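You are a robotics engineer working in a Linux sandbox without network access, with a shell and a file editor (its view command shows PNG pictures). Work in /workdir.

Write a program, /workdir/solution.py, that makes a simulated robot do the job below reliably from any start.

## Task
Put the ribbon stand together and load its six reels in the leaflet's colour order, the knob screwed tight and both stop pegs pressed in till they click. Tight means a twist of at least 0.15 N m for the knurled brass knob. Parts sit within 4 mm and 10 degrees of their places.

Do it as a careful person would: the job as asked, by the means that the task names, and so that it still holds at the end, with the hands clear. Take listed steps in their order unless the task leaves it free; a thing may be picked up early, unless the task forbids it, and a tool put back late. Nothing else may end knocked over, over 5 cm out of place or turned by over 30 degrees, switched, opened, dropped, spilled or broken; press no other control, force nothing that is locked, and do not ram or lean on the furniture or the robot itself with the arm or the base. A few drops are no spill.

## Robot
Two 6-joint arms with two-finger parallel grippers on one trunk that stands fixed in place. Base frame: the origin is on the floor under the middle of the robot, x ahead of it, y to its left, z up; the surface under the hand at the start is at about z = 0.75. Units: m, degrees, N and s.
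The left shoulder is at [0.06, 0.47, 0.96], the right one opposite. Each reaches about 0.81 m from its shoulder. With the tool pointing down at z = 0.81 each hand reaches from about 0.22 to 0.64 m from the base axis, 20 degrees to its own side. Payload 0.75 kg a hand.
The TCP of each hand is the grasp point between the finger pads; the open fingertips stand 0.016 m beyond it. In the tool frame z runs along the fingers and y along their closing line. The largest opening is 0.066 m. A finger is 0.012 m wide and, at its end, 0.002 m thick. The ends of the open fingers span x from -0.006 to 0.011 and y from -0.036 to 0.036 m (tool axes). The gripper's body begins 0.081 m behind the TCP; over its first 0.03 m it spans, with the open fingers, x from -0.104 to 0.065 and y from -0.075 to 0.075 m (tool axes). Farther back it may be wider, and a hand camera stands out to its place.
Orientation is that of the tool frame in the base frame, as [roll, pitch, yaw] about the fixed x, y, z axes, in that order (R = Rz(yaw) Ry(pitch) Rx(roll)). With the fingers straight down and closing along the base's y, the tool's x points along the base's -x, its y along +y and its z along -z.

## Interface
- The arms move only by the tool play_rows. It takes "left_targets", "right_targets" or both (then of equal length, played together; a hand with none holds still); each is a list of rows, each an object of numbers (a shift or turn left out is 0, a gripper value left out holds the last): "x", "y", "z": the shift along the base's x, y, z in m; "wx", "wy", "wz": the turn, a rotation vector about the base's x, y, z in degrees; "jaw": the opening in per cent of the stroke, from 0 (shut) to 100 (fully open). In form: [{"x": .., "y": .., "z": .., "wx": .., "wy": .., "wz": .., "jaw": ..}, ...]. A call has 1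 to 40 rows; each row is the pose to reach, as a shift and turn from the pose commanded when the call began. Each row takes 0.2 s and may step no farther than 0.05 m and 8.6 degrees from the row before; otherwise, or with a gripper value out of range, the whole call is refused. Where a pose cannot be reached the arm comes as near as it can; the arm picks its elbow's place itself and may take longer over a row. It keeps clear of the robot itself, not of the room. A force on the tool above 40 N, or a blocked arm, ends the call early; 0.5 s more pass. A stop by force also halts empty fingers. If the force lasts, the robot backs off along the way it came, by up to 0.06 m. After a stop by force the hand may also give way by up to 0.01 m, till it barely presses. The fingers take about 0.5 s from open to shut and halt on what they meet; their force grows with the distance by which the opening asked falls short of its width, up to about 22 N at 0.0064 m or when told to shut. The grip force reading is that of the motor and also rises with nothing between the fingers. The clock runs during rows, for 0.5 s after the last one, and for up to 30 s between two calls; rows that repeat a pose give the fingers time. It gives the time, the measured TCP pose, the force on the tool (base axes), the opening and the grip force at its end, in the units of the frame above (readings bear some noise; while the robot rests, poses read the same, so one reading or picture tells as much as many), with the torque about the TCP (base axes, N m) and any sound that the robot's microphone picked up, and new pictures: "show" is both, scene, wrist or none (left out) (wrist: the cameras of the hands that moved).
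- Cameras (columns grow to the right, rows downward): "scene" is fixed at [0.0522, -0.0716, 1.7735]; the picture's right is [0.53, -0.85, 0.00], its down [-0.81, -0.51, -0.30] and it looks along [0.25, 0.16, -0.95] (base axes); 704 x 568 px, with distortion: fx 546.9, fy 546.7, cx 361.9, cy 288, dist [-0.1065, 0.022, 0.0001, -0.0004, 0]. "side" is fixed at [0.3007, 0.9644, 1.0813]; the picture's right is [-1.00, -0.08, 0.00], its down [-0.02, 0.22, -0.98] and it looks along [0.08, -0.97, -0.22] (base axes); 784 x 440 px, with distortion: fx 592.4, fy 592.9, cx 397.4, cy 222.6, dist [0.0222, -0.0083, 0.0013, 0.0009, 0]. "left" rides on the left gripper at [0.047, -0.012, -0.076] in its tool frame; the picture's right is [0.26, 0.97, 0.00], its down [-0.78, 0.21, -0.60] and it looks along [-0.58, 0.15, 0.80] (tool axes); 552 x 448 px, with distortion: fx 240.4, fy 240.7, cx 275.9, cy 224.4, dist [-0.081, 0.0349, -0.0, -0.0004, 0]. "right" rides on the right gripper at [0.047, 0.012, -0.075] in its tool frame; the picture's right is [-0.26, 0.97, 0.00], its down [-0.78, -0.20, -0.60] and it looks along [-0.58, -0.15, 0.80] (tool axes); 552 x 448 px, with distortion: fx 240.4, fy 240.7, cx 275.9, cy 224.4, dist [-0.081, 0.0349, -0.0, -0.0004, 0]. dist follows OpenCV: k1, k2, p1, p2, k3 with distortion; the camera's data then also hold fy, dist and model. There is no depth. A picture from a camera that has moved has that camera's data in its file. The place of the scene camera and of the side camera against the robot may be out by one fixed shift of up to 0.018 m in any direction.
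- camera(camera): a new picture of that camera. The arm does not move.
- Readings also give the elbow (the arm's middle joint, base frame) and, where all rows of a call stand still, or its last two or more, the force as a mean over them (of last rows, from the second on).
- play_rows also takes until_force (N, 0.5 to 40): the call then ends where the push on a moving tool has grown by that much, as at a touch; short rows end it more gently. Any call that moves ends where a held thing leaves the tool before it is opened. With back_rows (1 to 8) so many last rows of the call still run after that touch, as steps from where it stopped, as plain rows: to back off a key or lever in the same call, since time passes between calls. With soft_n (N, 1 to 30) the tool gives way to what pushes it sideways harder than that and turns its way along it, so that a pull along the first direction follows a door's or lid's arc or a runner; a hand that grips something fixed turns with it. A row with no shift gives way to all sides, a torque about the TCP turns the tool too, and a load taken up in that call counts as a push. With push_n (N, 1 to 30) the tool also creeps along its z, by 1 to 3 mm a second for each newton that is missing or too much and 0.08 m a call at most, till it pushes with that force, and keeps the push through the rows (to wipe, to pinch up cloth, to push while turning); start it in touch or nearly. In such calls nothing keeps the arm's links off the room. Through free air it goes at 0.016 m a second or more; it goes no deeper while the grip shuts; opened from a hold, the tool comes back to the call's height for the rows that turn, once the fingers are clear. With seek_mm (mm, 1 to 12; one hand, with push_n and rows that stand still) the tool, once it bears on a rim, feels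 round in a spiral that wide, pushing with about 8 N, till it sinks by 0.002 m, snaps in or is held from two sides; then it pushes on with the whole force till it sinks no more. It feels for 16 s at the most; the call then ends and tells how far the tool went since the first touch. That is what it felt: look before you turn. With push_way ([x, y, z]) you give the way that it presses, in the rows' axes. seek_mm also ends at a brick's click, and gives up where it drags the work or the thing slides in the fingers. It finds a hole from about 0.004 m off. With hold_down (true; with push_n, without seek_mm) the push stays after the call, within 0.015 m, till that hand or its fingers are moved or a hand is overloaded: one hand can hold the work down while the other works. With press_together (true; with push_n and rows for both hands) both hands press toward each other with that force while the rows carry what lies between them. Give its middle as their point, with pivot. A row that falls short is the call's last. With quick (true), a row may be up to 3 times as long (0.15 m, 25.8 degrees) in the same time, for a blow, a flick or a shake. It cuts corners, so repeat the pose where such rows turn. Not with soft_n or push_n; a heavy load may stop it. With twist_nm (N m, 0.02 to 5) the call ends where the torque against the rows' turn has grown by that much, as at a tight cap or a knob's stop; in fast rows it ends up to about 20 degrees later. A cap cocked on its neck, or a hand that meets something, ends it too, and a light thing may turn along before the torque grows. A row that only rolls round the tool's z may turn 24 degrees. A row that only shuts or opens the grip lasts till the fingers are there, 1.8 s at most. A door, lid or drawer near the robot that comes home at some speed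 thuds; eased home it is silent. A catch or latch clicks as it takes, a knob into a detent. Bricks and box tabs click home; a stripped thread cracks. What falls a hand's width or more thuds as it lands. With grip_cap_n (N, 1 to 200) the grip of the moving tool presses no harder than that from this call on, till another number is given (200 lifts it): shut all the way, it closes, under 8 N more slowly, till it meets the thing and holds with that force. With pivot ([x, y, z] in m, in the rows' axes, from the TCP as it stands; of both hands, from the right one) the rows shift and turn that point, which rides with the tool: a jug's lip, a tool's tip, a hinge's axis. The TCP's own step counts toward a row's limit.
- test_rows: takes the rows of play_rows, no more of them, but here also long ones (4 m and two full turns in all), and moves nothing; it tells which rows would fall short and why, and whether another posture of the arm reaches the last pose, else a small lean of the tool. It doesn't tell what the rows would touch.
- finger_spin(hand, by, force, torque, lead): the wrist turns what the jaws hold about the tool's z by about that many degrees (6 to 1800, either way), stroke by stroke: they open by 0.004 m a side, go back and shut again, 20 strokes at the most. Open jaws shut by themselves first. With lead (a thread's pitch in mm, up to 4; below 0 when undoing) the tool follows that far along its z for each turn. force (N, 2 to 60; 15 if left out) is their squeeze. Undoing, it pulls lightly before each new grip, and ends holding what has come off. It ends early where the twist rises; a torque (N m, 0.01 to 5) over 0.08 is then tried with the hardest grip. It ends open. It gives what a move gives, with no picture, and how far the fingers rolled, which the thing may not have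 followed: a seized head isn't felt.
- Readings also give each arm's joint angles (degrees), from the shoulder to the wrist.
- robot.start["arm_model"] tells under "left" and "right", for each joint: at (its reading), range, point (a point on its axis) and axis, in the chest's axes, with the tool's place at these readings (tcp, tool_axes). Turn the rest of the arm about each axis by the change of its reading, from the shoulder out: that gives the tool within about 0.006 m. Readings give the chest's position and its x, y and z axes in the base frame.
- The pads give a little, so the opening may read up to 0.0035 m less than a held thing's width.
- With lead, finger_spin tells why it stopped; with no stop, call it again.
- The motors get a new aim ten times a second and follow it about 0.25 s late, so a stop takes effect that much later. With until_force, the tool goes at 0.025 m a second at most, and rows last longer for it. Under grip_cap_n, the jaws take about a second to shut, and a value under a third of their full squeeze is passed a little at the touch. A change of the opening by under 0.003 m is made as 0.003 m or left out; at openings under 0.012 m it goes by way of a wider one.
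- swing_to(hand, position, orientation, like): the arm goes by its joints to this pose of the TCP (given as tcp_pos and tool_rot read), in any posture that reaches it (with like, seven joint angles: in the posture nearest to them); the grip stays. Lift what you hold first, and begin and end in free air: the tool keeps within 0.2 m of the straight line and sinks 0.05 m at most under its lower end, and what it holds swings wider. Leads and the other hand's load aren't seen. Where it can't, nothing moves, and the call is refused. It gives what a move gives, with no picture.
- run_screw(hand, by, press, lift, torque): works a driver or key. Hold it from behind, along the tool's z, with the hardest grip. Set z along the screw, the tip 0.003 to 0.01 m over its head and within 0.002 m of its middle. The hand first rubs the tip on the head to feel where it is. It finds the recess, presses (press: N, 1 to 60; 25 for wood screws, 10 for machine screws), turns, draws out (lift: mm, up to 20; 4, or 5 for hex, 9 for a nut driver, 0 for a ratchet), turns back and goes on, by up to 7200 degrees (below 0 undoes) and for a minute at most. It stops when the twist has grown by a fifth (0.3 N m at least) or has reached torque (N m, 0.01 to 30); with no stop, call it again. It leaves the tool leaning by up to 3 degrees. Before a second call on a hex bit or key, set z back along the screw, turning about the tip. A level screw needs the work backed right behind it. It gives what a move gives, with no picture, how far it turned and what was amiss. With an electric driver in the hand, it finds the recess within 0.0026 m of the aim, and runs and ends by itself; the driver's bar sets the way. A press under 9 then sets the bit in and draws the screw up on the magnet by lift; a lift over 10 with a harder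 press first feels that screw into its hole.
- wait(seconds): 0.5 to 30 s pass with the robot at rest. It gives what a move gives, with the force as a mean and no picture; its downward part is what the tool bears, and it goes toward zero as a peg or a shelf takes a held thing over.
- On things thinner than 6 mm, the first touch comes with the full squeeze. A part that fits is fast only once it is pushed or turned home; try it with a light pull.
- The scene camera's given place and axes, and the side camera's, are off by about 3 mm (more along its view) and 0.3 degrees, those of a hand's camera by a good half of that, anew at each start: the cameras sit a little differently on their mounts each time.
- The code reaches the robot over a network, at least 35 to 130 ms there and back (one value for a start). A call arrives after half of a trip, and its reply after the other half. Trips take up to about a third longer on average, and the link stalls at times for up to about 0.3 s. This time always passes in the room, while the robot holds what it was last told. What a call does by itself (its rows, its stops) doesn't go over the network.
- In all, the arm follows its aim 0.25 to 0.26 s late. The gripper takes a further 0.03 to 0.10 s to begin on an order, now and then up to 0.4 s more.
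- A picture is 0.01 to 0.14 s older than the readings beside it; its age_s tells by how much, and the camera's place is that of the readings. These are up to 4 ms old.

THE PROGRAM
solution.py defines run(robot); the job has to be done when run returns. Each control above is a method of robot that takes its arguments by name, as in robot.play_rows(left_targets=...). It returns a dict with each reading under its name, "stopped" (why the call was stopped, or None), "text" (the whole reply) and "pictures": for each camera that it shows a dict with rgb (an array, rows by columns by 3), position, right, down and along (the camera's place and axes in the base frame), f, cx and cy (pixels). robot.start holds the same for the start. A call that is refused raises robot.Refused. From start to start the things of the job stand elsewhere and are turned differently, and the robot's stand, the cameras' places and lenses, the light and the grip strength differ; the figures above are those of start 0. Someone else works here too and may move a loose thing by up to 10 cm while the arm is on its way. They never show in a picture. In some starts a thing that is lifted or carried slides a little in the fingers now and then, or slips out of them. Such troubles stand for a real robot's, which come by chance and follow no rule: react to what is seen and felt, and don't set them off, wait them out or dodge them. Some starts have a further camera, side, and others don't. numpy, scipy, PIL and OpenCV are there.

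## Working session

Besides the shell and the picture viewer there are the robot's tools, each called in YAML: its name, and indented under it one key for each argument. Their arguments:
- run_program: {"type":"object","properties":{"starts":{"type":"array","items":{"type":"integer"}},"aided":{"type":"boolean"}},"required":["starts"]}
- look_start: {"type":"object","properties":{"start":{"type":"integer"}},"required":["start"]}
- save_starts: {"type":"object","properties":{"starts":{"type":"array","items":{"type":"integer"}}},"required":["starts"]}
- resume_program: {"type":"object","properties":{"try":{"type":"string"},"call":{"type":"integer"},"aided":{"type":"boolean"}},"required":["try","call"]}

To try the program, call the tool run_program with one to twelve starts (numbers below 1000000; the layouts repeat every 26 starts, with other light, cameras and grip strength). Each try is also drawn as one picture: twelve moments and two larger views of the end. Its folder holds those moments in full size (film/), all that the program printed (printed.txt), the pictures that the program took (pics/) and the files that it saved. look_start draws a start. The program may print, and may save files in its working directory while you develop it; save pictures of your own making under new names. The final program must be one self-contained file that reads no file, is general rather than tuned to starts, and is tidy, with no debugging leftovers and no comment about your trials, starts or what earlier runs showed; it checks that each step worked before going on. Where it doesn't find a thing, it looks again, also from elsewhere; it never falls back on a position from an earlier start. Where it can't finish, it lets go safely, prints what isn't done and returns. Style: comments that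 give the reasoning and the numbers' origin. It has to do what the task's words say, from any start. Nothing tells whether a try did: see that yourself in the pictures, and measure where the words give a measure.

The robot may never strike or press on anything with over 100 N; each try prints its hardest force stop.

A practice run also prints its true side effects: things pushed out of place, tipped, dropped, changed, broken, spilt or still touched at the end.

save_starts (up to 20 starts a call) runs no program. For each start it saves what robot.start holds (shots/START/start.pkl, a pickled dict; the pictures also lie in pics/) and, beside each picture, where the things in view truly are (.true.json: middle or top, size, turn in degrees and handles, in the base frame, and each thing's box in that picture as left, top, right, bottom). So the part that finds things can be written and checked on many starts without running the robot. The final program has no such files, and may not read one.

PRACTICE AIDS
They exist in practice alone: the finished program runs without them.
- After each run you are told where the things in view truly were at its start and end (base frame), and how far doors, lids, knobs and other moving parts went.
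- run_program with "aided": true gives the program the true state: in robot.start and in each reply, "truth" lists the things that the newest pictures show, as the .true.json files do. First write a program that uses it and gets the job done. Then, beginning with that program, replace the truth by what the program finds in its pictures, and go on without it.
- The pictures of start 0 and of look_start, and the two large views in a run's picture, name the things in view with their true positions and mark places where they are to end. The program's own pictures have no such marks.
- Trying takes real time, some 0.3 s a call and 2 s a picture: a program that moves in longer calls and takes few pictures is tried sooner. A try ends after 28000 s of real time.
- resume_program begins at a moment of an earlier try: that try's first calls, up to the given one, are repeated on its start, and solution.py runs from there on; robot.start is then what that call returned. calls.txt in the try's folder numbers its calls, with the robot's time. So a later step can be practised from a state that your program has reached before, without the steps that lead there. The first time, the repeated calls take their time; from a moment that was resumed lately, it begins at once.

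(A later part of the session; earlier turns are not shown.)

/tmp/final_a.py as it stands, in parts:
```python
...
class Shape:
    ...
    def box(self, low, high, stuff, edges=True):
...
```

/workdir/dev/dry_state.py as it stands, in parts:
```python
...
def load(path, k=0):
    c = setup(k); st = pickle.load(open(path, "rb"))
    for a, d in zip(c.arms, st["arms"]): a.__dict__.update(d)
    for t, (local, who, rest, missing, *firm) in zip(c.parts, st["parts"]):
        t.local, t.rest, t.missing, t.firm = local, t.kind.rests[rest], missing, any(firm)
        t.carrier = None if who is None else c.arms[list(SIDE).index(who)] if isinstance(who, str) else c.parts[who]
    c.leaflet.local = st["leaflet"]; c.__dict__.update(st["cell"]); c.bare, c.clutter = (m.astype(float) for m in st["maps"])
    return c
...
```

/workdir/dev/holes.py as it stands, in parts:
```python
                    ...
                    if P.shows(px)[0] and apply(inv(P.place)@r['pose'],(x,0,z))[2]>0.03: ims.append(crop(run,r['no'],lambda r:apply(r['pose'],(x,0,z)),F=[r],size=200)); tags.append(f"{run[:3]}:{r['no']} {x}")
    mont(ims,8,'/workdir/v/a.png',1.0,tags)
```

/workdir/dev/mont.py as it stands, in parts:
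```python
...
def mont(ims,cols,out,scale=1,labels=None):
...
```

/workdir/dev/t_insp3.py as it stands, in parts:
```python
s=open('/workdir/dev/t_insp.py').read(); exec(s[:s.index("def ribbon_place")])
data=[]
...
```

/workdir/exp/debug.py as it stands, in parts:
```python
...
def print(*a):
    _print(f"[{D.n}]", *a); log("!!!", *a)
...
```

run_program:
  starts: [300,301,302,303,304,305,306,307,308,309,310,311]

```text
start 300: the program ran to its end; ended at 1570 s after 992 calls; force stops 0; side effects: none; picture: runs/056_start300/film.png
truly, at the start (base frame, m): ribbon stand base middle [0.413, 0.027, 0.82], turned -88.0 degrees; cross bar middle [0.23, 0.034, 0.758], turned -104.0 degrees; purple ribbon reel middle [0.305, 0.281, 0.762], turned 25.0 degrees; blue ribbon reel middle [0.445, 0.207, 0.762], turned -152.0 degrees; green ribbon reel middle [0.23, -0.153, 0.762], turned -104.0 degrees; yellow ribbon reel middle [0.466, 0.378, 0.762], turned 157.0 degrees; pink ribbon reel middle [0.367, -0.175, 0.762], turned -165.0 degrees; red ribbon reel middle [0.347, -0.263, 0.762], turned -92.0 degrees; knurled brass knob middle [0.253, 0.41, 0.758], turned 137.0 degrees; stop peg middle [0.293, -0.182, 0.756], turned 142.0 degrees; stop peg middle [0.436, -0.111, 0.756], turned -9.0 degrees; peg block middle [0.3, -0.025, 0.758], turned -90.0 degrees; ribbon stand leaflet middle [0.616, -0.042, 0.883], turned -96.0 degrees; spacer strip middle [0.32, -0.4, 0.754], turned -88.0 degrees
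truly, at the end (base frame, m): ribbon stand base middle [0.341, -0.435, 0.828], turned -101.0 degrees; cross bar middle [0.341, -0.434, 0.88], turned -102.0 degrees; purple ribbon reel middle [0.356, -0.363, 0.878], turned -13.0 degrees; blue ribbon reel middle [0.351, -0.386, 0.878], turned -13.0 degrees; green ribbon reel middle [0.346, -0.41, 0.879], turned -18.0 degrees; yellow ribbon reel middle [0.334, -0.468, 0.879], turned 169.0 degrees; pink ribbon reel middle [0.328, -0.494, 0.88], turned -13.0 degrees; red ribbon reel middle [0.323, -0.518, 0.88], turned 170.0 degrees; knurled brass knob middle [0.341, -0.434, 0.897], turned 36.0 degrees; stop peg middle [0.32, -0.537, 0.897], turned -37.0 degrees; stop peg middle [0.363, -0.332, 0.887], turned 33.0 degrees; teal t-shirt middle [0.363, 0.502, 0.772], its own corners (two of the hem, then the upper outer ends) [[0.311, 0.495, 0.755], [0.33, 0.503, 0.752], [0.4, 0.445, 0.751], [0.278, 0.58, 0.751]], the middle of its top edge [0.41, 0.546, 0.752], 23% lying open; spacer strip middle [0.32, -0.559, 0.754], turned -92.0 degrees; spacer strip middle [0.305, -0.529, 0.755], turned -93.0 degrees; white album page middle [0.495, -0.545, 0.77], turned -92.0 degrees; album back board middle [0.32, -0.7, 0.788], turned -90.0 degrees
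first stop peg: the stop peg is not where it was
first stop peg: the right hand does not get to the stop peg
second stop peg: the stop peg has missed its hole
second stop peg: the right arm was stopped: stopped in row 6 (right hand): the held thing left the tool; the commanded pose is now the measured one
second stop peg: the stand is not to be seen
second stop peg: the stand is not to be seen
second stop peg: no hand can get at the stop peg
second stop peg: the stand is not to be seen
second stop peg: the stand is not to be seen
gave up at: second stop peg
Not done: second stop peg, checking the reels' places

start 301: the program ran to its end; ended at 1138 s after 739 calls; force stops 0; side effects: none; picture: runs/056_start301/film.png
truly, at the start (base frame, m): ribbon stand base middle [0.448, -0.02, 0.82], turned -98.0 degrees; cross bar middle [0.277, -0.025, 0.758], turned -102.0 degrees; purple ribbon reel middle [0.482, 0.296, 0.762], turned -141.0 degrees; blue ribbon reel middle [0.321, 0.267, 0.762], turned -92.0 degrees; green ribbon reel middle [0.352, -0.223, 0.762], turned -11.0 degrees; yellow ribbon reel middle [0.448, 0.204, 0.762], turned -129.0 degrees; pink ribbon reel middle [0.27, -0.213, 0.762], turned 167.0 degrees; red ribbon reel middle [0.517, -0.236, 0.762], turned -119.0 degrees; knurled brass knob middle [0.452, 0.121, 0.758], turned -161.0 degrees; stop peg middle [0.38, 0.132, 0.756], turned 66.0 degrees; stop peg middle [0.476, -0.159, 0.756], turned 162.0 degrees; peg block middle [0.35, -0.075, 0.758], turned -90.0 degrees; spacer strip middle [0.37, -0.45, 0.754], turned -88.0 degrees
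truly, at the end (base frame, m): ribbon stand base middle [0.436, -0.081, 0.82], turned -100.0 degrees; cross bar middle [0.436, -0.081, 0.873], turned -100.0 degrees; purple ribbon reel middle [0.451, -0.002, 0.872], turned -9.0 degrees; blue ribbon reel middle [0.446, -0.029, 0.872], turned -10.0 degrees; green ribbon reel middle [0.441, -0.053, 0.872], turned 170.0 degrees; yellow ribbon reel middle [0.431, -0.108, 0.872], turned -10.0 degrees; pink ribbon reel middle [0.426, -0.135, 0.872], turned -10.0 degrees; red ribbon reel middle [0.422, -0.16, 0.872], turned -10.0 degrees; knurled brass knob middle [0.436, -0.081, 0.889], turned 131.0 degrees; stop peg middle [0.455, 0.021, 0.881], turned 73.0 degrees; stop peg middle [0.418, -0.184, 0.881], turned -47.0 degrees; spacer strip middle [0.37, -0.556, 0.754], turned -89.0 degrees; spacer strip middle [0.37, -0.609, 0.754], turned -92.0 degrees; spacer strip middle [0.37, -0.503, 0.754], turned -91.0 degrees; teal t-shirt middle [0.412, 0.452, 0.772], its own corners (two of the hem, then the upper outer ends) [[0.361, 0.445, 0.755], [0.38, 0.453, 0.752], [0.45, 0.395, 0.751], [0.328, 0.53, 0.751]], the middle of its top edge [0.46, 0.496, 0.752], 23% lying open; spacer strip middle [0.37, -0.45, 0.754], turned -88.0 degrees
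Done: the stand is together, loaded and pegged.

start 302: the program ran to its end; ended at 1186 s after 779 calls; force stops 0; side effects: none; picture: runs/056_start302/film.png
truly, at the start (base frame, m): ribbon stand base middle [0.499, 0.046, 0.82], turned 82.0 degrees; cross bar middle [0.241, 0.062, 0.758], turned -89.0 degrees; purple ribbon reel middle [0.359, 0.211, 0.762], turned -70.0 degrees; blue ribbon reel middle [0.352, 0.357, 0.762], turned -152.0 degrees; green ribbon reel middle [0.316, -0.215, 0.762], turned 20.0 degrees; yellow ribbon reel middle [0.502, 0.266, 0.762], turned 101.0 degrees; pink ribbon reel middle [0.513, -0.116, 0.762], turned 57.0 degrees; red ribbon reel middle [0.4, -0.126, 0.762], turned -69.0 degrees; knurled brass knob middle [0.421, 0.191, 0.758], turned -176.0 degrees; stop peg middle [0.383, 0.111, 0.756], turned -60.0 degrees; stop peg middle [0.337, 0.099, 0.756], turned -166.0 degrees; peg block middle [0.35, -0.025, 0.758], turned -90.0 degrees; spacer strip middle [0.37, -0.4, 0.754], turned -88.0 degrees; ribbon stand leaflet middle [0.68, 0.033, 0.883], turned -90.0 degrees; spacer strip middle [0.37, -0.453, 0.754], turned -91.0 degrees; purple album page middle [0.545, -0.39, 0.77], turned -89.0 degrees
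truly, at the end (base frame, m): ribbon stand base middle [0.467, 0.122, 0.82], turned 75.0 degrees; cross bar middle [0.466, 0.123, 0.873], turned 75.0 degrees; purple ribbon reel middle [0.445, 0.045, 0.872], turned 164.0 degrees; blue ribbon reel middle [0.452, 0.07, 0.872], turned -15.0 degrees; green ribbon reel middle [0.459, 0.097, 0.872], turned -15.0 degrees; yellow ribbon reel middle [0.474, 0.15, 0.872], turned 165.0 degrees; pink ribbon reel middle [0.48, 0.173, 0.872], turned -15.0 degrees; red ribbon reel middle [0.488, 0.199, 0.872], turned 162.0 degrees; knurled brass knob middle [0.467, 0.122, 0.889], turned 140.0 degrees; stop peg middle [0.494, 0.223, 0.881], turned 101.0 degrees; stop peg middle [0.439, 0.022, 0.881], turned -91.0 degrees; teal t-shirt middle [0.412, 0.502, 0.772], its own corners (two of the hem, then the upper outer ends) [[0.361, 0.495, 0.755], [0.38, 0.504, 0.752], [0.45, 0.445, 0.751], [0.328, 0.58, 0.751]], the middle of its top edge [0.46, 0.547, 0.752], 23% lying open; spacer strip middle [0.37, -0.559, 0.754], turned -92.0 degrees; spacer strip middle [0.37, -0.506, 0.754], turned -89.0 degrees; album back board middle [0.37, -0.7, 0.788], turned -90.0 degrees; spacer strip middle [0.37, -0.453, 0.754], turned -91.0 degrees
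yellow reel: the yellow reel is not where it was
Done: the stand is together, loaded and pegged.

start 303: the program ran to its end; ended at 1245 s after 827 calls; force stops 0; side effects: none; picture: runs/056_start303/film.png
truly, at the start (base frame, m): ribbon stand base middle [0.516, -0.002, 0.82], turned -99.0 degrees; cross bar middle [0.41, 0.001, 0.758], turned 89.0 degrees; purple ribbon reel middle [0.359, 0.269, 0.762], turned 13.0 degrees; blue ribbon reel middle [0.4, 0.17, 0.762], turned 17.0 degrees; green ribbon reel middle [0.364, -0.175, 0.762], turned 81.0 degrees; yellow ribbon reel middle [0.443, 0.308, 0.762], turned -90.0 degrees; pink ribbon reel middle [0.284, -0.057, 0.762], turned -178.0 degrees; red ribbon reel middle [0.542, -0.173, 0.762], turned 126.0 degrees; knurled brass knob middle [0.458, 0.241, 0.758], turned -162.0 degrees; stop peg middle [0.533, 0.261, 0.756], turned -72.0 degrees; stop peg middle [0.525, 0.141, 0.756], turned 119.0 degrees; peg block middle [0.35, 0.025, 0.758], turned -90.0 degrees; ribbon stand leaflet middle [0.699, 0.08, 0.883], turned -90.0 degrees; spacer strip middle [0.37, -0.35, 0.754], turned -88.0 degrees; teal t-shirt middle [0.413, 0.552, 0.772], its own corners (two of the hem, then the upper outer ends) [[0.361, 0.545, 0.755], [0.38, 0.553, 0.752], [0.45, 0.495, 0.751], [0.328, 0.63, 0.751]], the middle of its top edge [0.46, 0.596, 0.752], 23% lying open
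truly, at the end (base frame, m): ribbon stand base middle [0.431, -0.091, 0.82], turned -100.0 degrees; cross bar middle [0.43, -0.092, 0.873], turned 80.0 degrees; purple ribbon reel middle [0.445, -0.012, 0.871], turned 170.0 degrees; blue ribbon reel middle [0.44, -0.038, 0.871], turned 174.0 degrees; green ribbon reel middle [0.435, -0.064, 0.872], turned -10.0 degrees; yellow ribbon reel middle [0.426, -0.119, 0.872], turned -10.0 degrees; pink ribbon reel middle [0.421, -0.145, 0.872], turned -10.0 degrees; red ribbon reel middle [0.416, -0.17, 0.872], turned -10.0 degrees; knurled brass knob middle [0.431, -0.091, 0.889], turned 115.0 degrees; stop peg middle [0.449, 0.011, 0.881], turned 82.0 degrees; stop peg middle [0.412, -0.194, 0.881], turned -105.0 degrees; teal t-shirt middle [0.413, 0.552, 0.772], its own corners (two of the hem, then the upper outer ends) [[0.361, 0.545, 0.755], [0.38, 0.553, 0.752], [0.45, 0.495, 0.751], [0.328, 0.63, 0.751]], the middle of its top edge [0.46, 0.596, 0.752], 23% lying open; album back board middle [0.37, -0.65, 0.788], turned -90.0 degrees; spacer strip middle [0.37, -0.509, 0.754], turned -92.0 degrees; spacer strip middle [0.37, -0.456, 0.754], turned -89.0 degrees; spacer strip middle [0.37, -0.403, 0.754], turned -91.0 degrees
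Done: the stand is together, loaded and pegged.

start 304: the program ran to its end; ended at 1160 s after 755 calls; force stops 0; side effects: none; picture: runs/056_start304/film.png
truly, at the start (base frame, m): ribbon stand base middle [0.534, -0.028, 0.82], turned -4.0 degrees; cross bar middle [0.3, -0.049, 0.758], turned 75.0 degrees; purple ribbon reel middle [0.392, 0.131, 0.762], turned 119.0 degrees; blue ribbon reel middle [0.563, 0.086, 0.762], turned 151.0 degrees; green ribbon reel middle [0.313, -0.269, 0.762], turned -33.0 degrees; yellow ribbon reel middle [0.576, 0.198, 0.762], turned 129.0 degrees; pink ribbon reel middle [0.417, -0.245, 0.762], turned 174.0 degrees; red ribbon reel middle [0.604, -0.301, 0.762], turned -124.0 degrees; knurled brass knob middle [0.384, -0.029, 0.758], turned -20.0 degrees; stop peg middle [0.371, -0.37, 0.756], turned 20.0 degrees; stop peg middle [0.481, -0.117, 0.756], turned -176.0 degrees; peg block middle [0.4, -0.125, 0.758], turned -90.0 degrees
truly, at the end (base frame, m): ribbon stand base middle [0.449, 0.137, 0.82], turned -97.0 degrees; cross bar middle [0.448, 0.138, 0.873], turned 83.0 degrees; purple ribbon reel middle [0.458, 0.218, 0.872], turned 173.0 degrees; blue ribbon reel middle [0.455, 0.19, 0.872], turned -7.0 degrees; green ribbon reel middle [0.452, 0.165, 0.872], turned 173.0 degrees; yellow ribbon reel middle [0.445, 0.11, 0.872], turned 173.0 degrees; pink ribbon reel middle [0.442, 0.085, 0.872], turned -7.0 degrees; red ribbon reel middle [0.438, 0.058, 0.872], turned -7.0 degrees; knurled brass knob middle [0.449, 0.137, 0.889], turned -173.0 degrees; stop peg middle [0.435, 0.034, 0.881], turned -117.0 degrees; stop peg middle [0.461, 0.241, 0.881], turned 91.0 degrees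; spacer strip middle [0.42, -0.553, 0.754], turned -91.0 degrees; spacer strip middle [0.42, -0.606, 0.754], turned -89.0 degrees; spacer strip middle [0.42, -0.5, 0.754], turned -88.0 degrees; spacer strip middle [0.42, -0.659, 0.754], turned -92.0 degrees; teal t-shirt middle [0.462, 0.402, 0.772], its own corners (two of the hem, then the upper outer ends) [[0.411, 0.395, 0.755], [0.43, 0.403, 0.752], [0.5, 0.345, 0.751], [0.378, 0.48, 0.751]], the middle of its top edge [0.51, 0.446, 0.752], 23% lying open
cross bar: the purple reel is not where it was
Done: the stand is together, loaded and pegged.

start 305: the program ran to its end; ended at 1057 s after 696 calls; force stops 0; side effects: none; picture: runs/056_start305/film.png
truly, at the start (base frame, m): ribbon stand base middle [0.552, 0.092, 0.82], turned -90.0 degrees; cross bar middle [0.55, 0.325, 0.758], turned 98.0 degrees; purple ribbon reel middle [0.464, 0.296, 0.762], turned -122.0 degrees; blue ribbon reel middle [0.331, 0.347, 0.762], turned 128.0 degrees; green ribbon reel middle [0.307, -0.135, 0.762], turned -165.0 degrees; yellow ribbon reel middle [0.304, 0.259, 0.762], turned -23.0 degrees; pink ribbon reel middle [0.317, 0.024, 0.762], turned -55.0 degrees; red ribbon reel middle [0.468, -0.098, 0.762], turned -120.0 degrees; knurled brass knob middle [0.283, 0.131, 0.758], turned 143.0 degrees; stop peg middle [0.572, -0.089, 0.756], turned 16.0 degrees; stop peg middle [0.383, 0.121, 0.756], turned -169.0 degrees; peg block middle [0.4, 0.025, 0.758], turned -90.0 degrees; teal t-shirt middle [0.463, 0.552, 0.772], its own corners (two of the hem, then the upper outer ends) [[0.411, 0.545, 0.755], [0.43, 0.553, 0.752], [0.5, 0.495, 0.751], [0.378, 0.63, 0.751]], the middle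 of its top edge [0.51, 0.596, 0.752], 23% lying open; spacer strip middle [0.42, -0.35, 0.754], turned -88.0 degrees
truly, at the end (base frame, m): ribbon stand base middle [0.489, 0.132, 0.82], turned -95.0 degrees; cross bar middle [0.488, 0.131, 0.873], turned 85.0 degrees; purple ribbon reel middle [0.496, 0.212, 0.871], turned -5.0 degrees; blue ribbon reel middle [0.493, 0.185, 0.871], turned 175.0 degrees; green ribbon reel middle [0.491, 0.158, 0.871], turned -5.0 degrees; yellow ribbon reel middle [0.486, 0.103, 0.872], turned -5.0 degrees; pink ribbon reel middle [0.483, 0.077, 0.872], turned 175.0 degrees; red ribbon reel middle [0.481, 0.052, 0.872], turned 175.0 degrees; knurled brass knob middle [0.489, 0.132, 0.889], turned 138.0 degrees; stop peg middle [0.479, 0.027, 0.881], turned -101.0 degrees; stop peg middle [0.498, 0.235, 0.881], turned 84.0 degrees; album back board middle [0.42, -0.65, 0.788], turned -90.0 degrees; teal t-shirt middle [0.463, 0.552, 0.772], its own corners (two of the hem, then the upper outer ends) [[0.411, 0.545, 0.755], [0.43, 0.553, 0.752], [0.5, 0.495, 0.751], [0.378, 0.63, 0.751]], the middle of its top edge [0.51, 0.596, 0.752], 23% lying open; spacer strip middle [0.42, -0.509, 0.754], turned -92.0 degrees; spacer strip middle [0.42, -0.456, 0.754], turned -89.0 degrees; spacer strip middle [0.42, -0.403, 0.754], turned -91.0 degrees
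cross bar: the stand is not where it was
Done: the stand is together, loaded and pegged.

start 306: the program ran to its end; ended at 1140 s after 756 calls; force stops 0; side effects: none; picture: runs/056_start306/film.png
truly, at the start (base frame, m): ribbon stand base middle [0.526, 0.354, 0.82], turned -96.0 degrees; cross bar middle [0.28, -0.056, 0.758], turned 104.0 degrees; purple ribbon reel middle [0.478, 0.163, 0.762], turned 55.0 degrees; blue ribbon reel middle [0.341, 0.343, 0.762], turned 31.0 degrees; green ribbon reel middle [0.462, 0.029, 0.762], turned 100.0 degrees; yellow ribbon reel middle [0.367, 0.158, 0.762], turned 16.0 degrees; pink ribbon reel middle [0.406, -0.081, 0.762], turned -102.0 degrees; red ribbon reel middle [0.533, -0.155, 0.762], turned 125.0 degrees; knurled brass knob middle [0.391, -0.183, 0.758], turned -86.0 degrees; stop peg middle [0.558, -0.014, 0.756], turned -117.0 degrees; stop peg middle [0.476, -0.067, 0.756], turned -125.0 degrees; peg block middle [0.35, 0.025, 0.758], turned -90.0 degrees; spacer strip middle [0.37, -0.35, 0.754], turned -88.0 degrees; teal t-shirt middle [0.413, 0.552, 0.772], its own corners (two of the hem, then the upper outer ends) [[0.361, 0.545, 0.755], [0.38, 0.553, 0.752], [0.45, 0.495, 0.751], [0.328, 0.63, 0.751]], the middle of its top edge [0.46, 0.596, 0.752], 23% lying open; spacer strip middle [0.37, -0.403, 0.754], turned -91.0 degrees; purple album page middle [0.545, -0.34, 0.77], turned -89.0 degrees
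truly, at the end (base frame, m): ribbon stand base middle [0.395, 0.328, 0.82], turned -112.0 degrees; cross bar middle [0.395, 0.327, 0.873], turned 68.0 degrees; purple ribbon reel middle [0.425, 0.401, 0.871], turned 158.0 degrees; blue ribbon reel middle [0.415, 0.377, 0.871], turned 158.0 degrees; green ribbon reel middle [0.406, 0.354, 0.871], turned 158.0 degrees; yellow ribbon reel middle [0.385, 0.301, 0.872], turned 158.0 degrees; pink ribbon reel middle [0.375, 0.277, 0.872], turned 158.0 degrees; red ribbon reel middle [0.366, 0.253, 0.872], turned 159.0 degrees; knurled brass knob middle [0.395, 0.328, 0.889], turned -48.0 degrees; stop peg middle [0.357, 0.231, 0.881], turned -86.0 degrees; stop peg middle [0.434, 0.424, 0.881], turned 79.0 degrees; teal t-shirt middle [0.413, 0.552, 0.772], its own corners (two of the hem, then the upper outer ends) [[0.361, 0.545, 0.755], [0.38, 0.553, 0.752], [0.45, 0.495, 0.751], [0.328, 0.63, 0.751]], the middle of its top edge [0.46, 0.596, 0.752], 23% lying open; album back board middle [0.37, -0.65, 0.788], turned -90.0 degrees; spacer strip middle [0.37, -0.509, 0.754], turned -92.0 degrees; spacer strip middle [0.37, -0.456, 0.754], turned -89.0 degrees; spacer strip middle [0.37, -0.403, 0.754], turned -91.0 degrees
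cross bar: the blue reel is not where it was
Done: the stand is together, loaded and pegged.

start 307: the program ran to its end; ended at 1075 s after 725 calls; force stops 0; side effects: none; picture: runs/056_start307/film.png
truly, at the start (base frame, m): ribbon stand base middle [0.485, 0.083, 0.82], turned -89.0 degrees; cross bar middle [0.297, 0.144, 0.758], turned -97.0 degrees; purple ribbon reel middle [0.594, 0.386, 0.762], turned 56.0 degrees; blue ribbon reel middle [0.369, 0.455, 0.762], turned 12.0 degrees; green ribbon reel middle [0.31, -0.082, 0.762], turned -126.0 degrees; yellow ribbon reel middle [0.415, 0.361, 0.762], turned 62.0 degrees; pink ribbon reel middle [0.468, -0.088, 0.762], turned 110.0 degrees; red ribbon reel middle [0.59, -0.13, 0.762], turned -162.0 degrees; knurled brass knob middle [0.39, 0.222, 0.758], turned -116.0 degrees; stop peg middle [0.487, 0.31, 0.756], turned -160.0 degrees; stop peg middle [0.622, 0.175, 0.756], turned -27.0 degrees; peg block middle [0.4, 0.075, 0.758], turned -90.0 degrees; spacer strip middle [0.42, -0.3, 0.754], turned -88.0 degrees; spacer strip middle [0.42, -0.353, 0.754], turned -91.0 degrees; purple album page middle [0.595, -0.29, 0.77], turned -89.0 degrees; spacer strip middle [0.42, -0.406, 0.754], turned -89.0 degrees
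truly, at the end (base frame, m): ribbon stand base middle [0.491, 0.143, 0.82], turned -97.0 degrees; cross bar middle [0.491, 0.144, 0.873], turned -97.0 degrees; purple ribbon reel middle [0.501, 0.223, 0.872], turned -7.0 degrees; blue ribbon reel middle [0.497, 0.196, 0.872], turned 173.0 degrees; green ribbon reel middle [0.494, 0.171, 0.872], turned -7.0 degrees; yellow ribbon reel middle [0.488, 0.115, 0.871], turned -7.0 degrees; pink ribbon reel middle [0.485, 0.089, 0.871], turned -7.0 degrees; red ribbon reel middle [0.482, 0.065, 0.871], turned 173.0 degrees; knurled brass knob middle [0.491, 0.143, 0.889], turned -47.0 degrees; stop peg middle [0.503, 0.247, 0.881], turned 89.0 degrees; stop peg middle [0.479, 0.04, 0.881], turned -48.0 degrees; teal t-shirt middle [0.463, 0.602, 0.772], its own corners (two of the hem, then the upper outer ends) [[0.411, 0.595, 0.755], [0.43, 0.603, 0.752], [0.5, 0.545, 0.751], [0.378, 0.68, 0.751]], the middle of its top edge [0.51, 0.646, 0.752], 23% lying open; album back board middle [0.42, -0.6, 0.788], turned -90.0 degrees; spacer strip middle [0.42, -0.459, 0.754], turned -92.0 degrees; spacer strip middle [0.42, -0.406, 0.754], turned -89.0 degrees; spacer strip middle [0.42, -0.353, 0.754], turned -91.0 degrees
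Done: the stand is together, loaded and pegged.

start 308: the program ran to its end; ended at 1113 s after 733 calls; force stops 0; side effects: none; picture: runs/056_start308/film.png
truly, at the start (base frame, m): ribbon stand base middle [0.496, -0.02, 0.82], turned -70.0 degrees; cross bar middle [0.285, -0.05, 0.758], turned 101.0 degrees; purple ribbon reel middle [0.269, 0.312, 0.762], turned 38.0 degrees; blue ribbon reel middle [0.36, 0.246, 0.762], turned -58.0 degrees; green ribbon reel middle [0.501, -0.254, 0.762], turned -59.0 degrees; yellow ribbon reel middle [0.487, 0.249, 0.762], turned 101.0 degrees; pink ribbon reel middle [0.396, -0.275, 0.762], turned -44.0 degrees; red ribbon reel middle [0.373, -0.181, 0.762], turned -8.0 degrees; knurled brass knob middle [0.422, 0.143, 0.758], turned -61.0 degrees; stop peg middle [0.529, 0.132, 0.756], turned 111.0 degrees; stop peg middle [0.319, -0.256, 0.756], turned 134.0 degrees; peg block middle [0.35, -0.075, 0.758], turned -90.0 degrees; spacer strip middle [0.37, -0.45, 0.754], turned -88.0 degrees; spacer strip middle [0.37, -0.503, 0.754], turned -91.0 degrees; ribbon stand leaflet middle [0.699, -0.02, 0.883], turned -90.0 degrees; purple album page middle [0.545, -0.44, 0.77], turned -89.0 degrees
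truly, at the end (base frame, m): ribbon stand base middle [0.417, 0.068, 0.82], turned -75.0 degrees; cross bar middle [0.417, 0.068, 0.873], turned 105.0 degrees; purple ribbon reel middle [0.396, 0.146, 0.872], turned -165.0 degrees; blue ribbon reel middle [0.403, 0.119, 0.872], turned -165.0 degrees; green ribbon reel middle [0.41, 0.096, 0.872], turned -165.0 degrees; yellow ribbon reel middle [0.424, 0.04, 0.872], turned -165.0 degrees; pink ribbon reel middle [0.431, 0.015, 0.872], turned -165.0 degrees; red ribbon reel middle [0.438, -0.009, 0.872], turned -165.0 degrees; knurled brass knob middle [0.417, 0.068, 0.889], turned -71.0 degrees; stop peg middle [0.39, 0.169, 0.881], turned 105.0 degrees; stop peg middle [0.444, -0.032, 0.881], turned -71.0 degrees; spacer strip middle [0.37, -0.556, 0.754], turned -89.0 degrees; spacer strip middle [0.37, -0.609, 0.754], turned -92.0 degrees; spacer strip middle [0.37, -0.503, 0.754], turned -91.0 degrees; teal t-shirt middle [0.412, 0.452, 0.772], its own corners (two of the hem, then the upper outer ends) [[0.361, 0.445, 0.755], [0.38, 0.453, 0.752], [0.45, 0.395, 0.751], [0.328, 0.53, 0.751]], the middle of its top edge [0.46, 0.496, 0.752], 23% lying open; spacer strip middle [0.37, -0.45, 0.754], turned -88.0 degrees
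Done: the stand is together, loaded and pegged.

start 309: the program ran to its end; ended at 1454 s after 969 calls; force stops 1, the hardest at 40 N; side effects: none; picture: runs/056_start309/film.png
truly, at the start (base frame, m): ribbon stand base middle [0.425, 0.09, 0.82], turned -91.0 degrees; cross bar middle [0.216, 0.118, 0.758], turned -101.0 degrees; purple ribbon reel middle [0.301, 0.185, 0.762], turned -126.0 degrees; blue ribbon reel middle [0.336, 0.401, 0.762], turned 145.0 degrees; green ribbon reel middle [0.488, -0.069, 0.762], turned -148.0 degrees; yellow ribbon reel middle [0.313, 0.294, 0.762], turned 117.0 degrees; pink ribbon reel middle [0.265, -0.122, 0.762], turned 19.0 degrees; red ribbon reel middle [0.447, -0.177, 0.762], turned -9.0 degrees; knurled brass knob middle [0.406, -0.067, 0.758], turned 24.0 degrees; stop peg middle [0.284, -0.056, 0.756], turned 158.0 degrees; stop peg middle [0.207, -0.198, 0.756], turned -86.0 degrees; peg block middle [0.3, 0.025, 0.758], turned -90.0 degrees; ribbon stand leaflet middle [0.65, 0.112, 0.883], turned -89.0 degrees; spacer strip middle [0.32, -0.35, 0.754], turned -88.0 degrees; spacer strip middle [0.32, -0.403, 0.754], turned -91.0 degrees; purple album page middle [0.495, -0.34, 0.77], turned -89.0 degrees
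truly, at the end (base frame, m): ribbon stand base middle [0.426, 0.088, 0.82], turned -106.0 degrees; cross bar middle [0.426, 0.088, 0.873], turned 74.0 degrees; purple ribbon reel middle [0.448, 0.165, 0.871], turned -16.0 degrees; blue ribbon reel middle [0.441, 0.139, 0.871], turned 164.0 degrees; green ribbon reel middle [0.434, 0.115, 0.871], turned 164.0 degrees; yellow ribbon reel middle [0.418, 0.062, 0.871], turned -16.0 degrees; pink ribbon reel middle [0.411, 0.037, 0.872], turned 164.0 degrees; red ribbon reel middle [0.403, 0.011, 0.872], turned 163.0 degrees; knurled brass knob middle [0.426, 0.088, 0.889], turned 37.0 degrees; stop peg middle [0.455, 0.188, 0.881], turned 68.0 degrees; stop peg middle [0.397, -0.012, 0.881], turned -102.0 degrees; teal t-shirt middle [0.363, 0.552, 0.772], its own corners (two of the hem, then the upper outer ends) [[0.311, 0.545, 0.755], [0.33, 0.553, 0.752], [0.4, 0.495, 0.751], [0.278, 0.63, 0.751]], the middle of its top edge [0.41, 0.596, 0.752], 23% lying open; album back board middle [0.32, -0.65, 0.788], turned -90.0 degrees; spacer strip middle [0.32, -0.509, 0.754], turned -92.0 degrees; spacer strip middle [0.32, -0.456, 0.754], turned -89.0 degrees; blue album page middle [0.495, -0.65, 0.77], turned -89.0 degrees
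knob: the right arm was stopped: stopped in row 11 (right hand): the held thing left the tool; the commanded pose is now the measured one
knob: the stand is not where it was
Done: the stand is together, loaded and pegged.

start 310: the program ran to its end; ended at 1051 s after 695 calls; force stops 0; side effects: none; picture: runs/056_start310/film.png
truly, at the start (base frame, m): ribbon stand base middle [0.498, 0.205, 0.82], turned 81.0 degrees; cross bar middle [0.264, 0.002, 0.758], turned -93.0 degrees; purple ribbon reel middle [0.366, 0.127, 0.762], turned -115.0 degrees; blue ribbon reel middle [0.56, 0.431, 0.762], turned -168.0 degrees; green ribbon reel middle [0.366, -0.107, 0.762], turned 96.0 degrees; yellow ribbon reel middle [0.328, 0.359, 0.762], turned 79.0 degrees; pink ribbon reel middle [0.545, -0.023, 0.762], turned -25.0 degrees; red ribbon reel middle [0.528, -0.123, 0.762], turned 174.0 degrees; knurled brass knob middle [0.413, 0.062, 0.758], turned -6.0 degrees; stop peg middle [0.47, 0.021, 0.756], turned 102.0 degrees; stop peg middle [0.438, -0.095, 0.756], turned 15.0 degrees; peg block middle [0.35, 0.025, 0.758], turned -90.0 degrees; spacer strip middle [0.37, -0.35, 0.754], turned -88.0 degrees; ribbon stand leaflet middle [0.705, 0.155, 0.883], turned -89.0 degrees; teal t-shirt middle [0.412, 0.552, 0.772], its own corners (two of the hem, then the upper outer ends) [[0.361, 0.545, 0.755], [0.38, 0.554, 0.752], [0.45, 0.495, 0.751], [0.328, 0.63, 0.751]], the middle of its top edge [0.46, 0.597, 0.752], 23% lying open; purple album page middle [0.545, -0.34, 0.77], turned -89.0 degrees
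truly, at the end (base frame, m): ribbon stand base middle [0.425, 0.298, 0.82], turned 65.0 degrees; cross bar middle [0.425, 0.297, 0.873], turned -115.0 degrees; purple ribbon reel middle [0.392, 0.225, 0.872], turned 155.0 degrees; blue ribbon reel middle [0.402, 0.248, 0.872], turned 155.0 degrees; green ribbon reel middle [0.413, 0.271, 0.872], turned -25.0 degrees; yellow ribbon reel middle [0.437, 0.323, 0.872], turned 155.0 degrees; pink ribbon reel middle [0.448, 0.347, 0.872], turned 155.0 degrees; red ribbon reel middle [0.458, 0.37, 0.872], turned -24.0 degrees; knurled brass knob middle [0.425, 0.298, 0.889], turned 0.0 degrees; stop peg middle [0.381, 0.203, 0.882], turned -117.0 degrees; stop peg middle [0.468, 0.392, 0.881], turned 75.0 degrees; teal t-shirt middle [0.412, 0.552, 0.772], its own corners (two of the hem, then the upper outer ends) [[0.361, 0.545, 0.755], [0.38, 0.554, 0.752], [0.45, 0.495, 0.751], [0.328, 0.63, 0.751]], the middle of its top edge [0.46, 0.597, 0.752], 23% lying open; album back board middle [0.37, -0.65, 0.788], turned -90.0 degrees; spacer strip middle [0.37, -0.509, 0.754], turned -92.0 degrees; spacer strip middle [0.37, -0.456, 0.754], turned -89.0 degrees; spacer strip middle [0.37, -0.403, 0.754], turned -91.0 degrees
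Done: the stand is together, loaded and pegged.

start 311: the program ran to its end; ended at 1120 s after 757 calls; force stops 0; side effects: none; picture: runs/056_start311/film.png
truly, at the start (base frame, m): ribbon stand base middle [0.506, 0.004, 0.82], turned 70.0 degrees; cross bar middle [0.237, 0.151, 0.758], turned -84.0 degrees; purple ribbon reel middle [0.32, 0.328, 0.762], turned -117.0 degrees; blue ribbon reel middle [0.36, 0.164, 0.762], turned 174.0 degrees; green ribbon reel middle [0.257, -0.042, 0.762], turned -143.0 degrees; yellow ribbon reel middle [0.498, 0.261, 0.762], turned 86.0 degrees; pink ribbon reel middle [0.372, -0.083, 0.762], turned -93.0 degrees; red ribbon reel middle [0.448, -0.157, 0.762], turned -92.0 degrees; knurled brass knob middle [0.398, 0.243, 0.758], turned 89.0 degrees; stop peg middle [0.547, -0.192, 0.756], turned -49.0 degrees; stop peg middle [0.343, -0.151, 0.756], turned 136.0 degrees; peg block middle [0.35, 0.025, 0.758], turned -90.0 degrees; spacer strip middle [0.37, -0.35, 0.754], turned -88.0 degrees
truly, at the end (base frame, m): ribbon stand base middle [0.451, 0.093, 0.82], turned 80.0 degrees; cross bar middle [0.451, 0.093, 0.873], turned 79.0 degrees; purple ribbon reel middle [0.436, 0.014, 0.871], turned -11.0 degrees; blue ribbon reel middle [0.441, 0.04, 0.871], turned -11.0 degrees; green ribbon reel middle [0.446, 0.065, 0.871], turned -11.0 degrees; yellow ribbon reel middle [0.456, 0.121, 0.871], turned -9.0 degrees; pink ribbon reel middle [0.461, 0.146, 0.871], turned -11.0 degrees; red ribbon reel middle [0.466, 0.172, 0.871], turned 169.0 degrees; knurled brass knob middle [0.451, 0.093, 0.889], turned -103.0 degrees; stop peg middle [0.47, 0.195, 0.881], turned 48.0 degrees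; stop peg middle [0.432, -0.009, 0.881], turned -95.0 degrees; teal t-shirt middle [0.413, 0.552, 0.772], its own corners (two of the hem, then the upper outer ends) [[0.361, 0.545, 0.755], [0.38, 0.553, 0.752], [0.45, 0.495, 0.751], [0.328, 0.63, 0.751]], the middle of its top edge [0.46, 0.596, 0.752], 23% lying open; album back board middle [0.37, -0.65, 0.788], turned -90.0 degrees; spacer strip middle [0.37, -0.509, 0.754], turned -92.0 degrees; spacer strip middle [0.37, -0.456, 0.754], turned -89.0 degrees; spacer strip middle [0.37, -0.403, 0.754], turned -91.0 degrees
green reel: the green reel is not where it was
Done: the stand is together, loaded and pegged.
```

View /workdir/runs/056_start300/film.png

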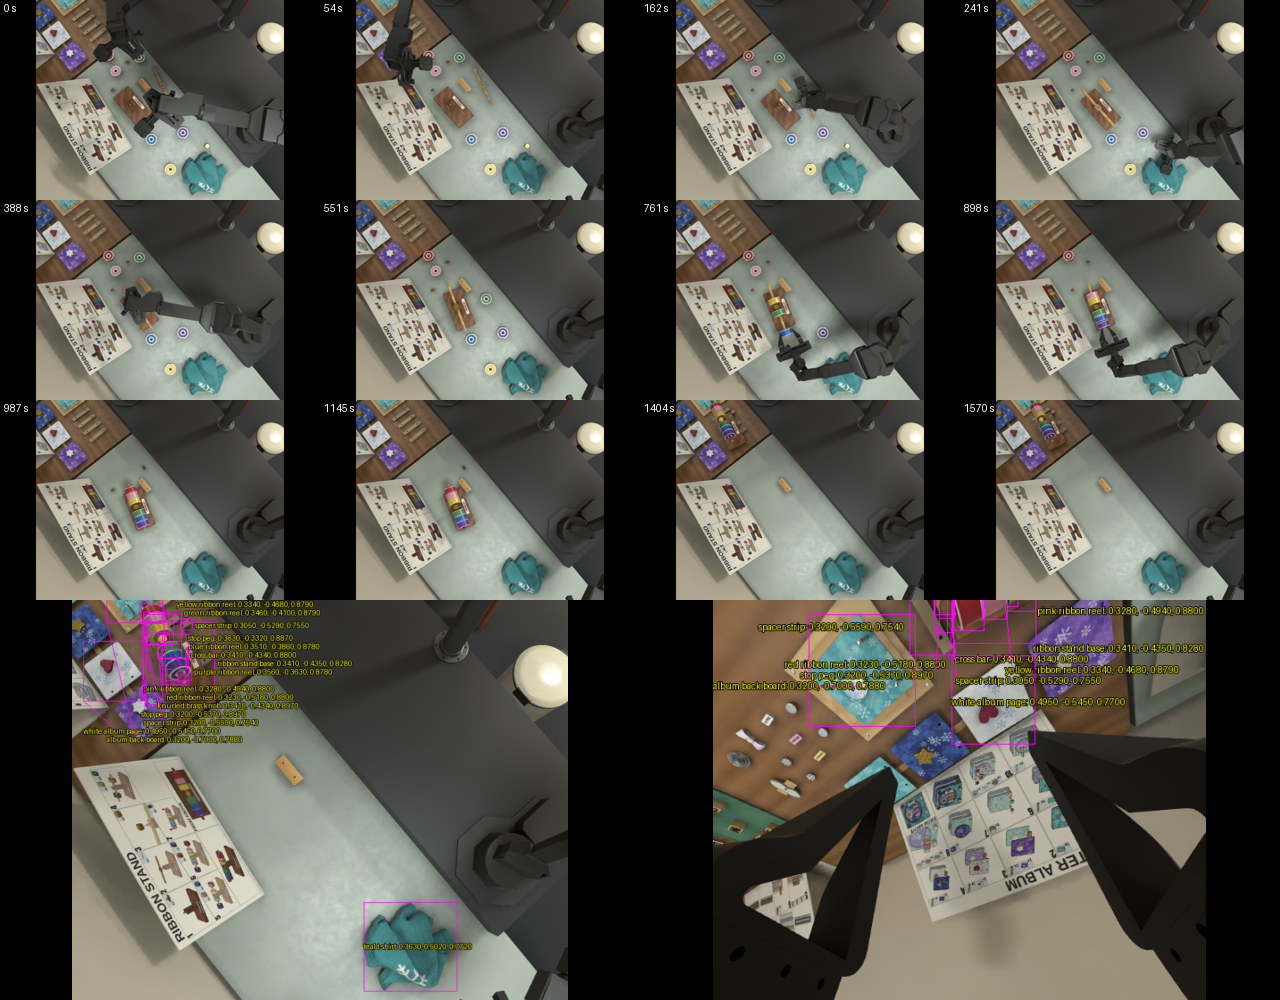

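```bash
cd /workdir; ls runs/056_start300 runs/056_start300/film; ls runs/056_start300/pics | tail -60 | grep png | tr '\n' ' '; sed -n '1,5p' runs/056_start300/calls.txt | cut -c1-250; grep -n -i "stop" runs/056_start300/calls.txt | cut -c1-200 | tail -20; grep -n -i "force" runs/056_start309/calls.txt | cut -c1-250 | head
```

```text
runs/056_start300:
calls.txt
film
film.png
pics
printed.txt
solution.py

runs/056_start300/film:
00_0s.png
01_54s.png
02_162s.png
03_241s.png
04_388s.png
05_551s.png
06_761s.png
07_898s.png
08_987s.png
09_1145s.png
10_1404s.png
11_1570s.png
928_left.png 931_left.png 934_right.png 936_right.png 939_right.png 941_right.png 944_right.png 947_scene.png 949_left.png 951_left.png 954_left.png 956_left.png 959_left.png 962_right.png 964_right.png 967_right.png 969_right.png 972_right.png 974_scene.png 976_left.png 978_left.png 981_left.png 983_left.png 985_left.png 987_scene.png 989_left.png 991_left.png 994_left.png 996_left.png 999_left.png 1 4.2 s play_rows
2 8.8 s play_rows
3 8.8 s camera
4 18.9 s play_rows
5 18.9 s camera
```

```bash
cd /workdir; cat runs/056_start300/printed.txt | head -20; awk '$2>1120 && $2<1300' runs/056_start300/calls.txt | awk '{printf "%s:%s:%s ",$1,$2,substr($4,1,5)}'; echo; ls runs/056_start300/pics | grep png | awk -F_ '$1>780 && $1<925' | tr '\n' ' '; cat dev/mont.py
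```

```text
first stop peg: the stop peg is not where it was
first stop peg: the right hand does not get to the stop peg
second stop peg: the stop peg has missed its hole
second stop peg: the right arm was stopped: stopped in row 6 (right hand): the held thing left the tool; the commanded pose is now the measured one
second stop peg: the stand is not to be seen
second stop peg: the stand is not to be seen
second stop peg: no hand can get at the stop peg
second stop peg: the stand is not to be seen
second stop peg: the stand is not to be seen
gave up at: second stop peg
Not done: second stop peg, checking the reels' places
758:1120.5:swing 759:1121.2:swing 760:1122.0:swing 761:1122.8:swing 762:1123.6:swing 763:1124.3:swing 764:1125.5:play_ 765:1126.3:swing 766:1127.2:swing 767:1128.0:swing 768:1128.8:swing 769:1129.6:swing 770:1130.3:swing 771:1131.1:swing 772:1131.9:swing 773:1132.7:swing 774:1133.4:swing 775:1134.2:swing 776:1134.9:swing 777:1135.7:swing 778:1136.5:swing 779:1137.2:swing 780:1138.0:swing 781:1139.4:play_ 782:1141.1:play_ 783:1145.3:play_ 784:1145.4:camer 785:1152.6:play_ 786:1157.3:play_ 787:1160.5:play_ 788:1160.5:camer 789:1162.8:play_ 790:1163.6:swing 791:1164.4:swing 792:1165.2:swing 793:1166.0:swing 794:1166.2:camer 795:1167.4:play_ 796:1168.2:swing 797:1169.0:swing 798:1170.6:play_ 799:1172.7:play_ 800:1172.8:camer 801:1177.7:play_ 802:1181.3:play_ 803:1181.3:camer 804:1183.1:play_ 805:1184.7:play_ 806:1185.5:swing 807:1186.8:play_ 808:1189.4:play_ 809:1194.1:play_ 810:1195.1:play_ 811:1195.2:camer 812:1200.3:play_ 813:1202.6:play_ 814:1202.7:camer 815:1204.9:play_ 816:1205.7:swing 817:1206.5:swing 818:1206.5:camer 819:1207.9:play_ 820:1208.7:swing 821:1209.5:swing 822:1210.4:swing 823:1211.2:swing 824:1212.8:play_ 825:1214.9:play_ 826:1215.0:camer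 827:1219.8:play_ 828:1224.6:play_ 829:1227.1:play_ 830:1227.2:camer 831:1228.6:play_ 832:1229.4:swing 833:1230.2:swing 834:1231.1:swing 835:1231.9:swing 836:1232.0:camer 837:1233.1:swing 838:1234.0:swing 839:1234.8:swing 840:1235.7:swing 841:1236.4:swing 842:1237.2:swing 843:1238.0:swing 844:1238.8:swing 845:1239.9:play_ 846:1240.8:swing 847:1241.6:swing 848:1242.4:swing 849:1243.3:swing 850:1244.1:swing 851:1244.9:swing 852:1245.7:swing 853:1246.5:swing 854:1247.2:swing 855:1248.0:swing 856:1248.8:swing 857:1249.5:swing 858:1250.3:swing 859:1251.1:swing 860:1251.8:swing 861:1252.6:swing 862:1253.4:swing 863:1254.2:swing 864:1255.0:swing 865:1255.0:camer 866:1255.8:swing 867:1257.6:play_ 868:1262.4:play_ 869:1264.6:play_ 870:1265.4:swing 871:1268.2:play_ 872:1268.2:camer 873:1273.1:play_ 874:1273.1:camer 875:1276.9:play_ 876:1277.0:camer 877:1283.6:play_ 878:1285.3:play_ 879:1285.4:camer 880:1289.7:play_ 881:1289.7:camer 882:1296.2:play_ 883:1298.4:play_ 884:1298.4:camer 
786_left.png 790_left.png 796_left.png 830_scene.png 834_right.png 840_right.png 846_right.png 849_right.png 857_scene.png 860_right.png 864_right.png 872_right.png 876_right.png 882_right.png 911_right.png 919_scene.png 921_left.png 923_left.png import sys,cv2,numpy as np
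def mont(ims,cols,out,scale=1,labels=None):
    ims=[cv2.resize(i,None,fx=scale,fy=scale,interpolation=cv2.INTER_CUBIC if scale>1 else cv2.INTER_AREA) if scale!=1 else i.copy() for i in ims]
    h=max(i.shape[0] for i in ims);w=max(i.shape[1] for i in ims)
    rows=(len(ims)+cols-1)//cols
    M=np.zeros((rows*h,cols*w,3),np.uint8)
    for k,i in enumerate(ims):
        r,c=divmod(k,cols);M[r*h:r*h+i.shape[0],c*w:c*w+i.shape[1]]=i
        if labels: cv2.putText(M,str(labels[k]),(c*w+3,r*h+15),cv2.FONT_HERSHEY_SIMPLEX,0.5,(0,255,255),1,cv2.LINE_AA)
    cv2.imwrite(out,M)
```

```bash
cd /workdir; cat > dev/pics.py <<'EOF'
import sys,glob,cv2; sys.path.insert(0,'/workdir/dev'); from mont import mont
# pics.py zoom cols box run no,no
z=float(sys.argv[1]); box=None if sys.argv[3]=='-' else eval(sys.argv[3]); run=glob.glob('/workdir/runs/'+sys.argv[4].replace('_','_start'))[0]; ims=[];t=[]
for n in sys.argv[5].split(','):
    im=cv2.imread(glob.glob(f'{run}/pics/{int(n):03d}_*.png')[0]); ims.append(im if box is None else im[box[1]:box[3],box[0]:box[2]]); t.append(n)
mont(ims,int(sys.argv[2]),'/workdir/v/a.png',z,t)
EOF
python3 dev/pics.py 2.2 2 "(130,120,400,330)" 056_300 872,876,882,911; python3 -c "
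import json
for n in (872,876,882,911): print(json.load(open(f'/workdir/runs/056_start300/pics/{n}_right.json')))" | cut -c1-400
```

```text
{'position': [0.2937, -0.2011, 0.8815], 'right': [-0.8304, -0.5566, 0.0267], 'down': [-0.3774, 0.597, 0.7079], 'along': [-0.41, 0.5777, -0.7057], 'f': 240.4, 'cx': 275.9, 'cy': 224.4, 'fy': 240.7, 'dist': [-0.081, 0.0349, -0.0, -0.0004, 0], 'model': 'radial', 'age_s': 0.034}
{'position': [0.3298, -0.1314, 0.9624], 'right': [0.9242, -0.2998, -0.2366], 'down': [-0.3818, -0.7062, -0.5962], 'along': [0.0116, 0.6414, -0.7671], 'f': 240.4, 'cx': 275.9, 'cy': 224.4, 'fy': 240.7, 'dist': [-0.081, 0.0349, -0.0, -0.0004, 0], 'model': 'radial', 'age_s': 0.04}
{'position': [0.3379, -0.1115, 0.9547], 'right': [0.926, -0.2932, -0.2379], 'down': [-0.3774, -0.7052, -0.6002], 'along': [0.0083, 0.6455, -0.7637], 'f': 240.4, 'cx': 275.9, 'cy': 224.4, 'fy': 240.7, 'dist': [-0.081, 0.0349, -0.0, -0.0004, 0], 'model': 'radial', 'age_s': 0.018}
{'position': [0.3386, -0.1145, 0.9289], 'right': [0.9244, -0.2879, -0.2505], 'down': [-0.3806, -0.743, -0.5505], 'along': [-0.0276, 0.6041, -0.7964], 'f': 240.4, 'cx': 275.9, 'cy': 224.4, 'fy': 240.7, 'dist': [-0.081, 0.0349, -0.0, -0.0004, 0], 'model': 'radial', 'age_s': 0.037}
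```

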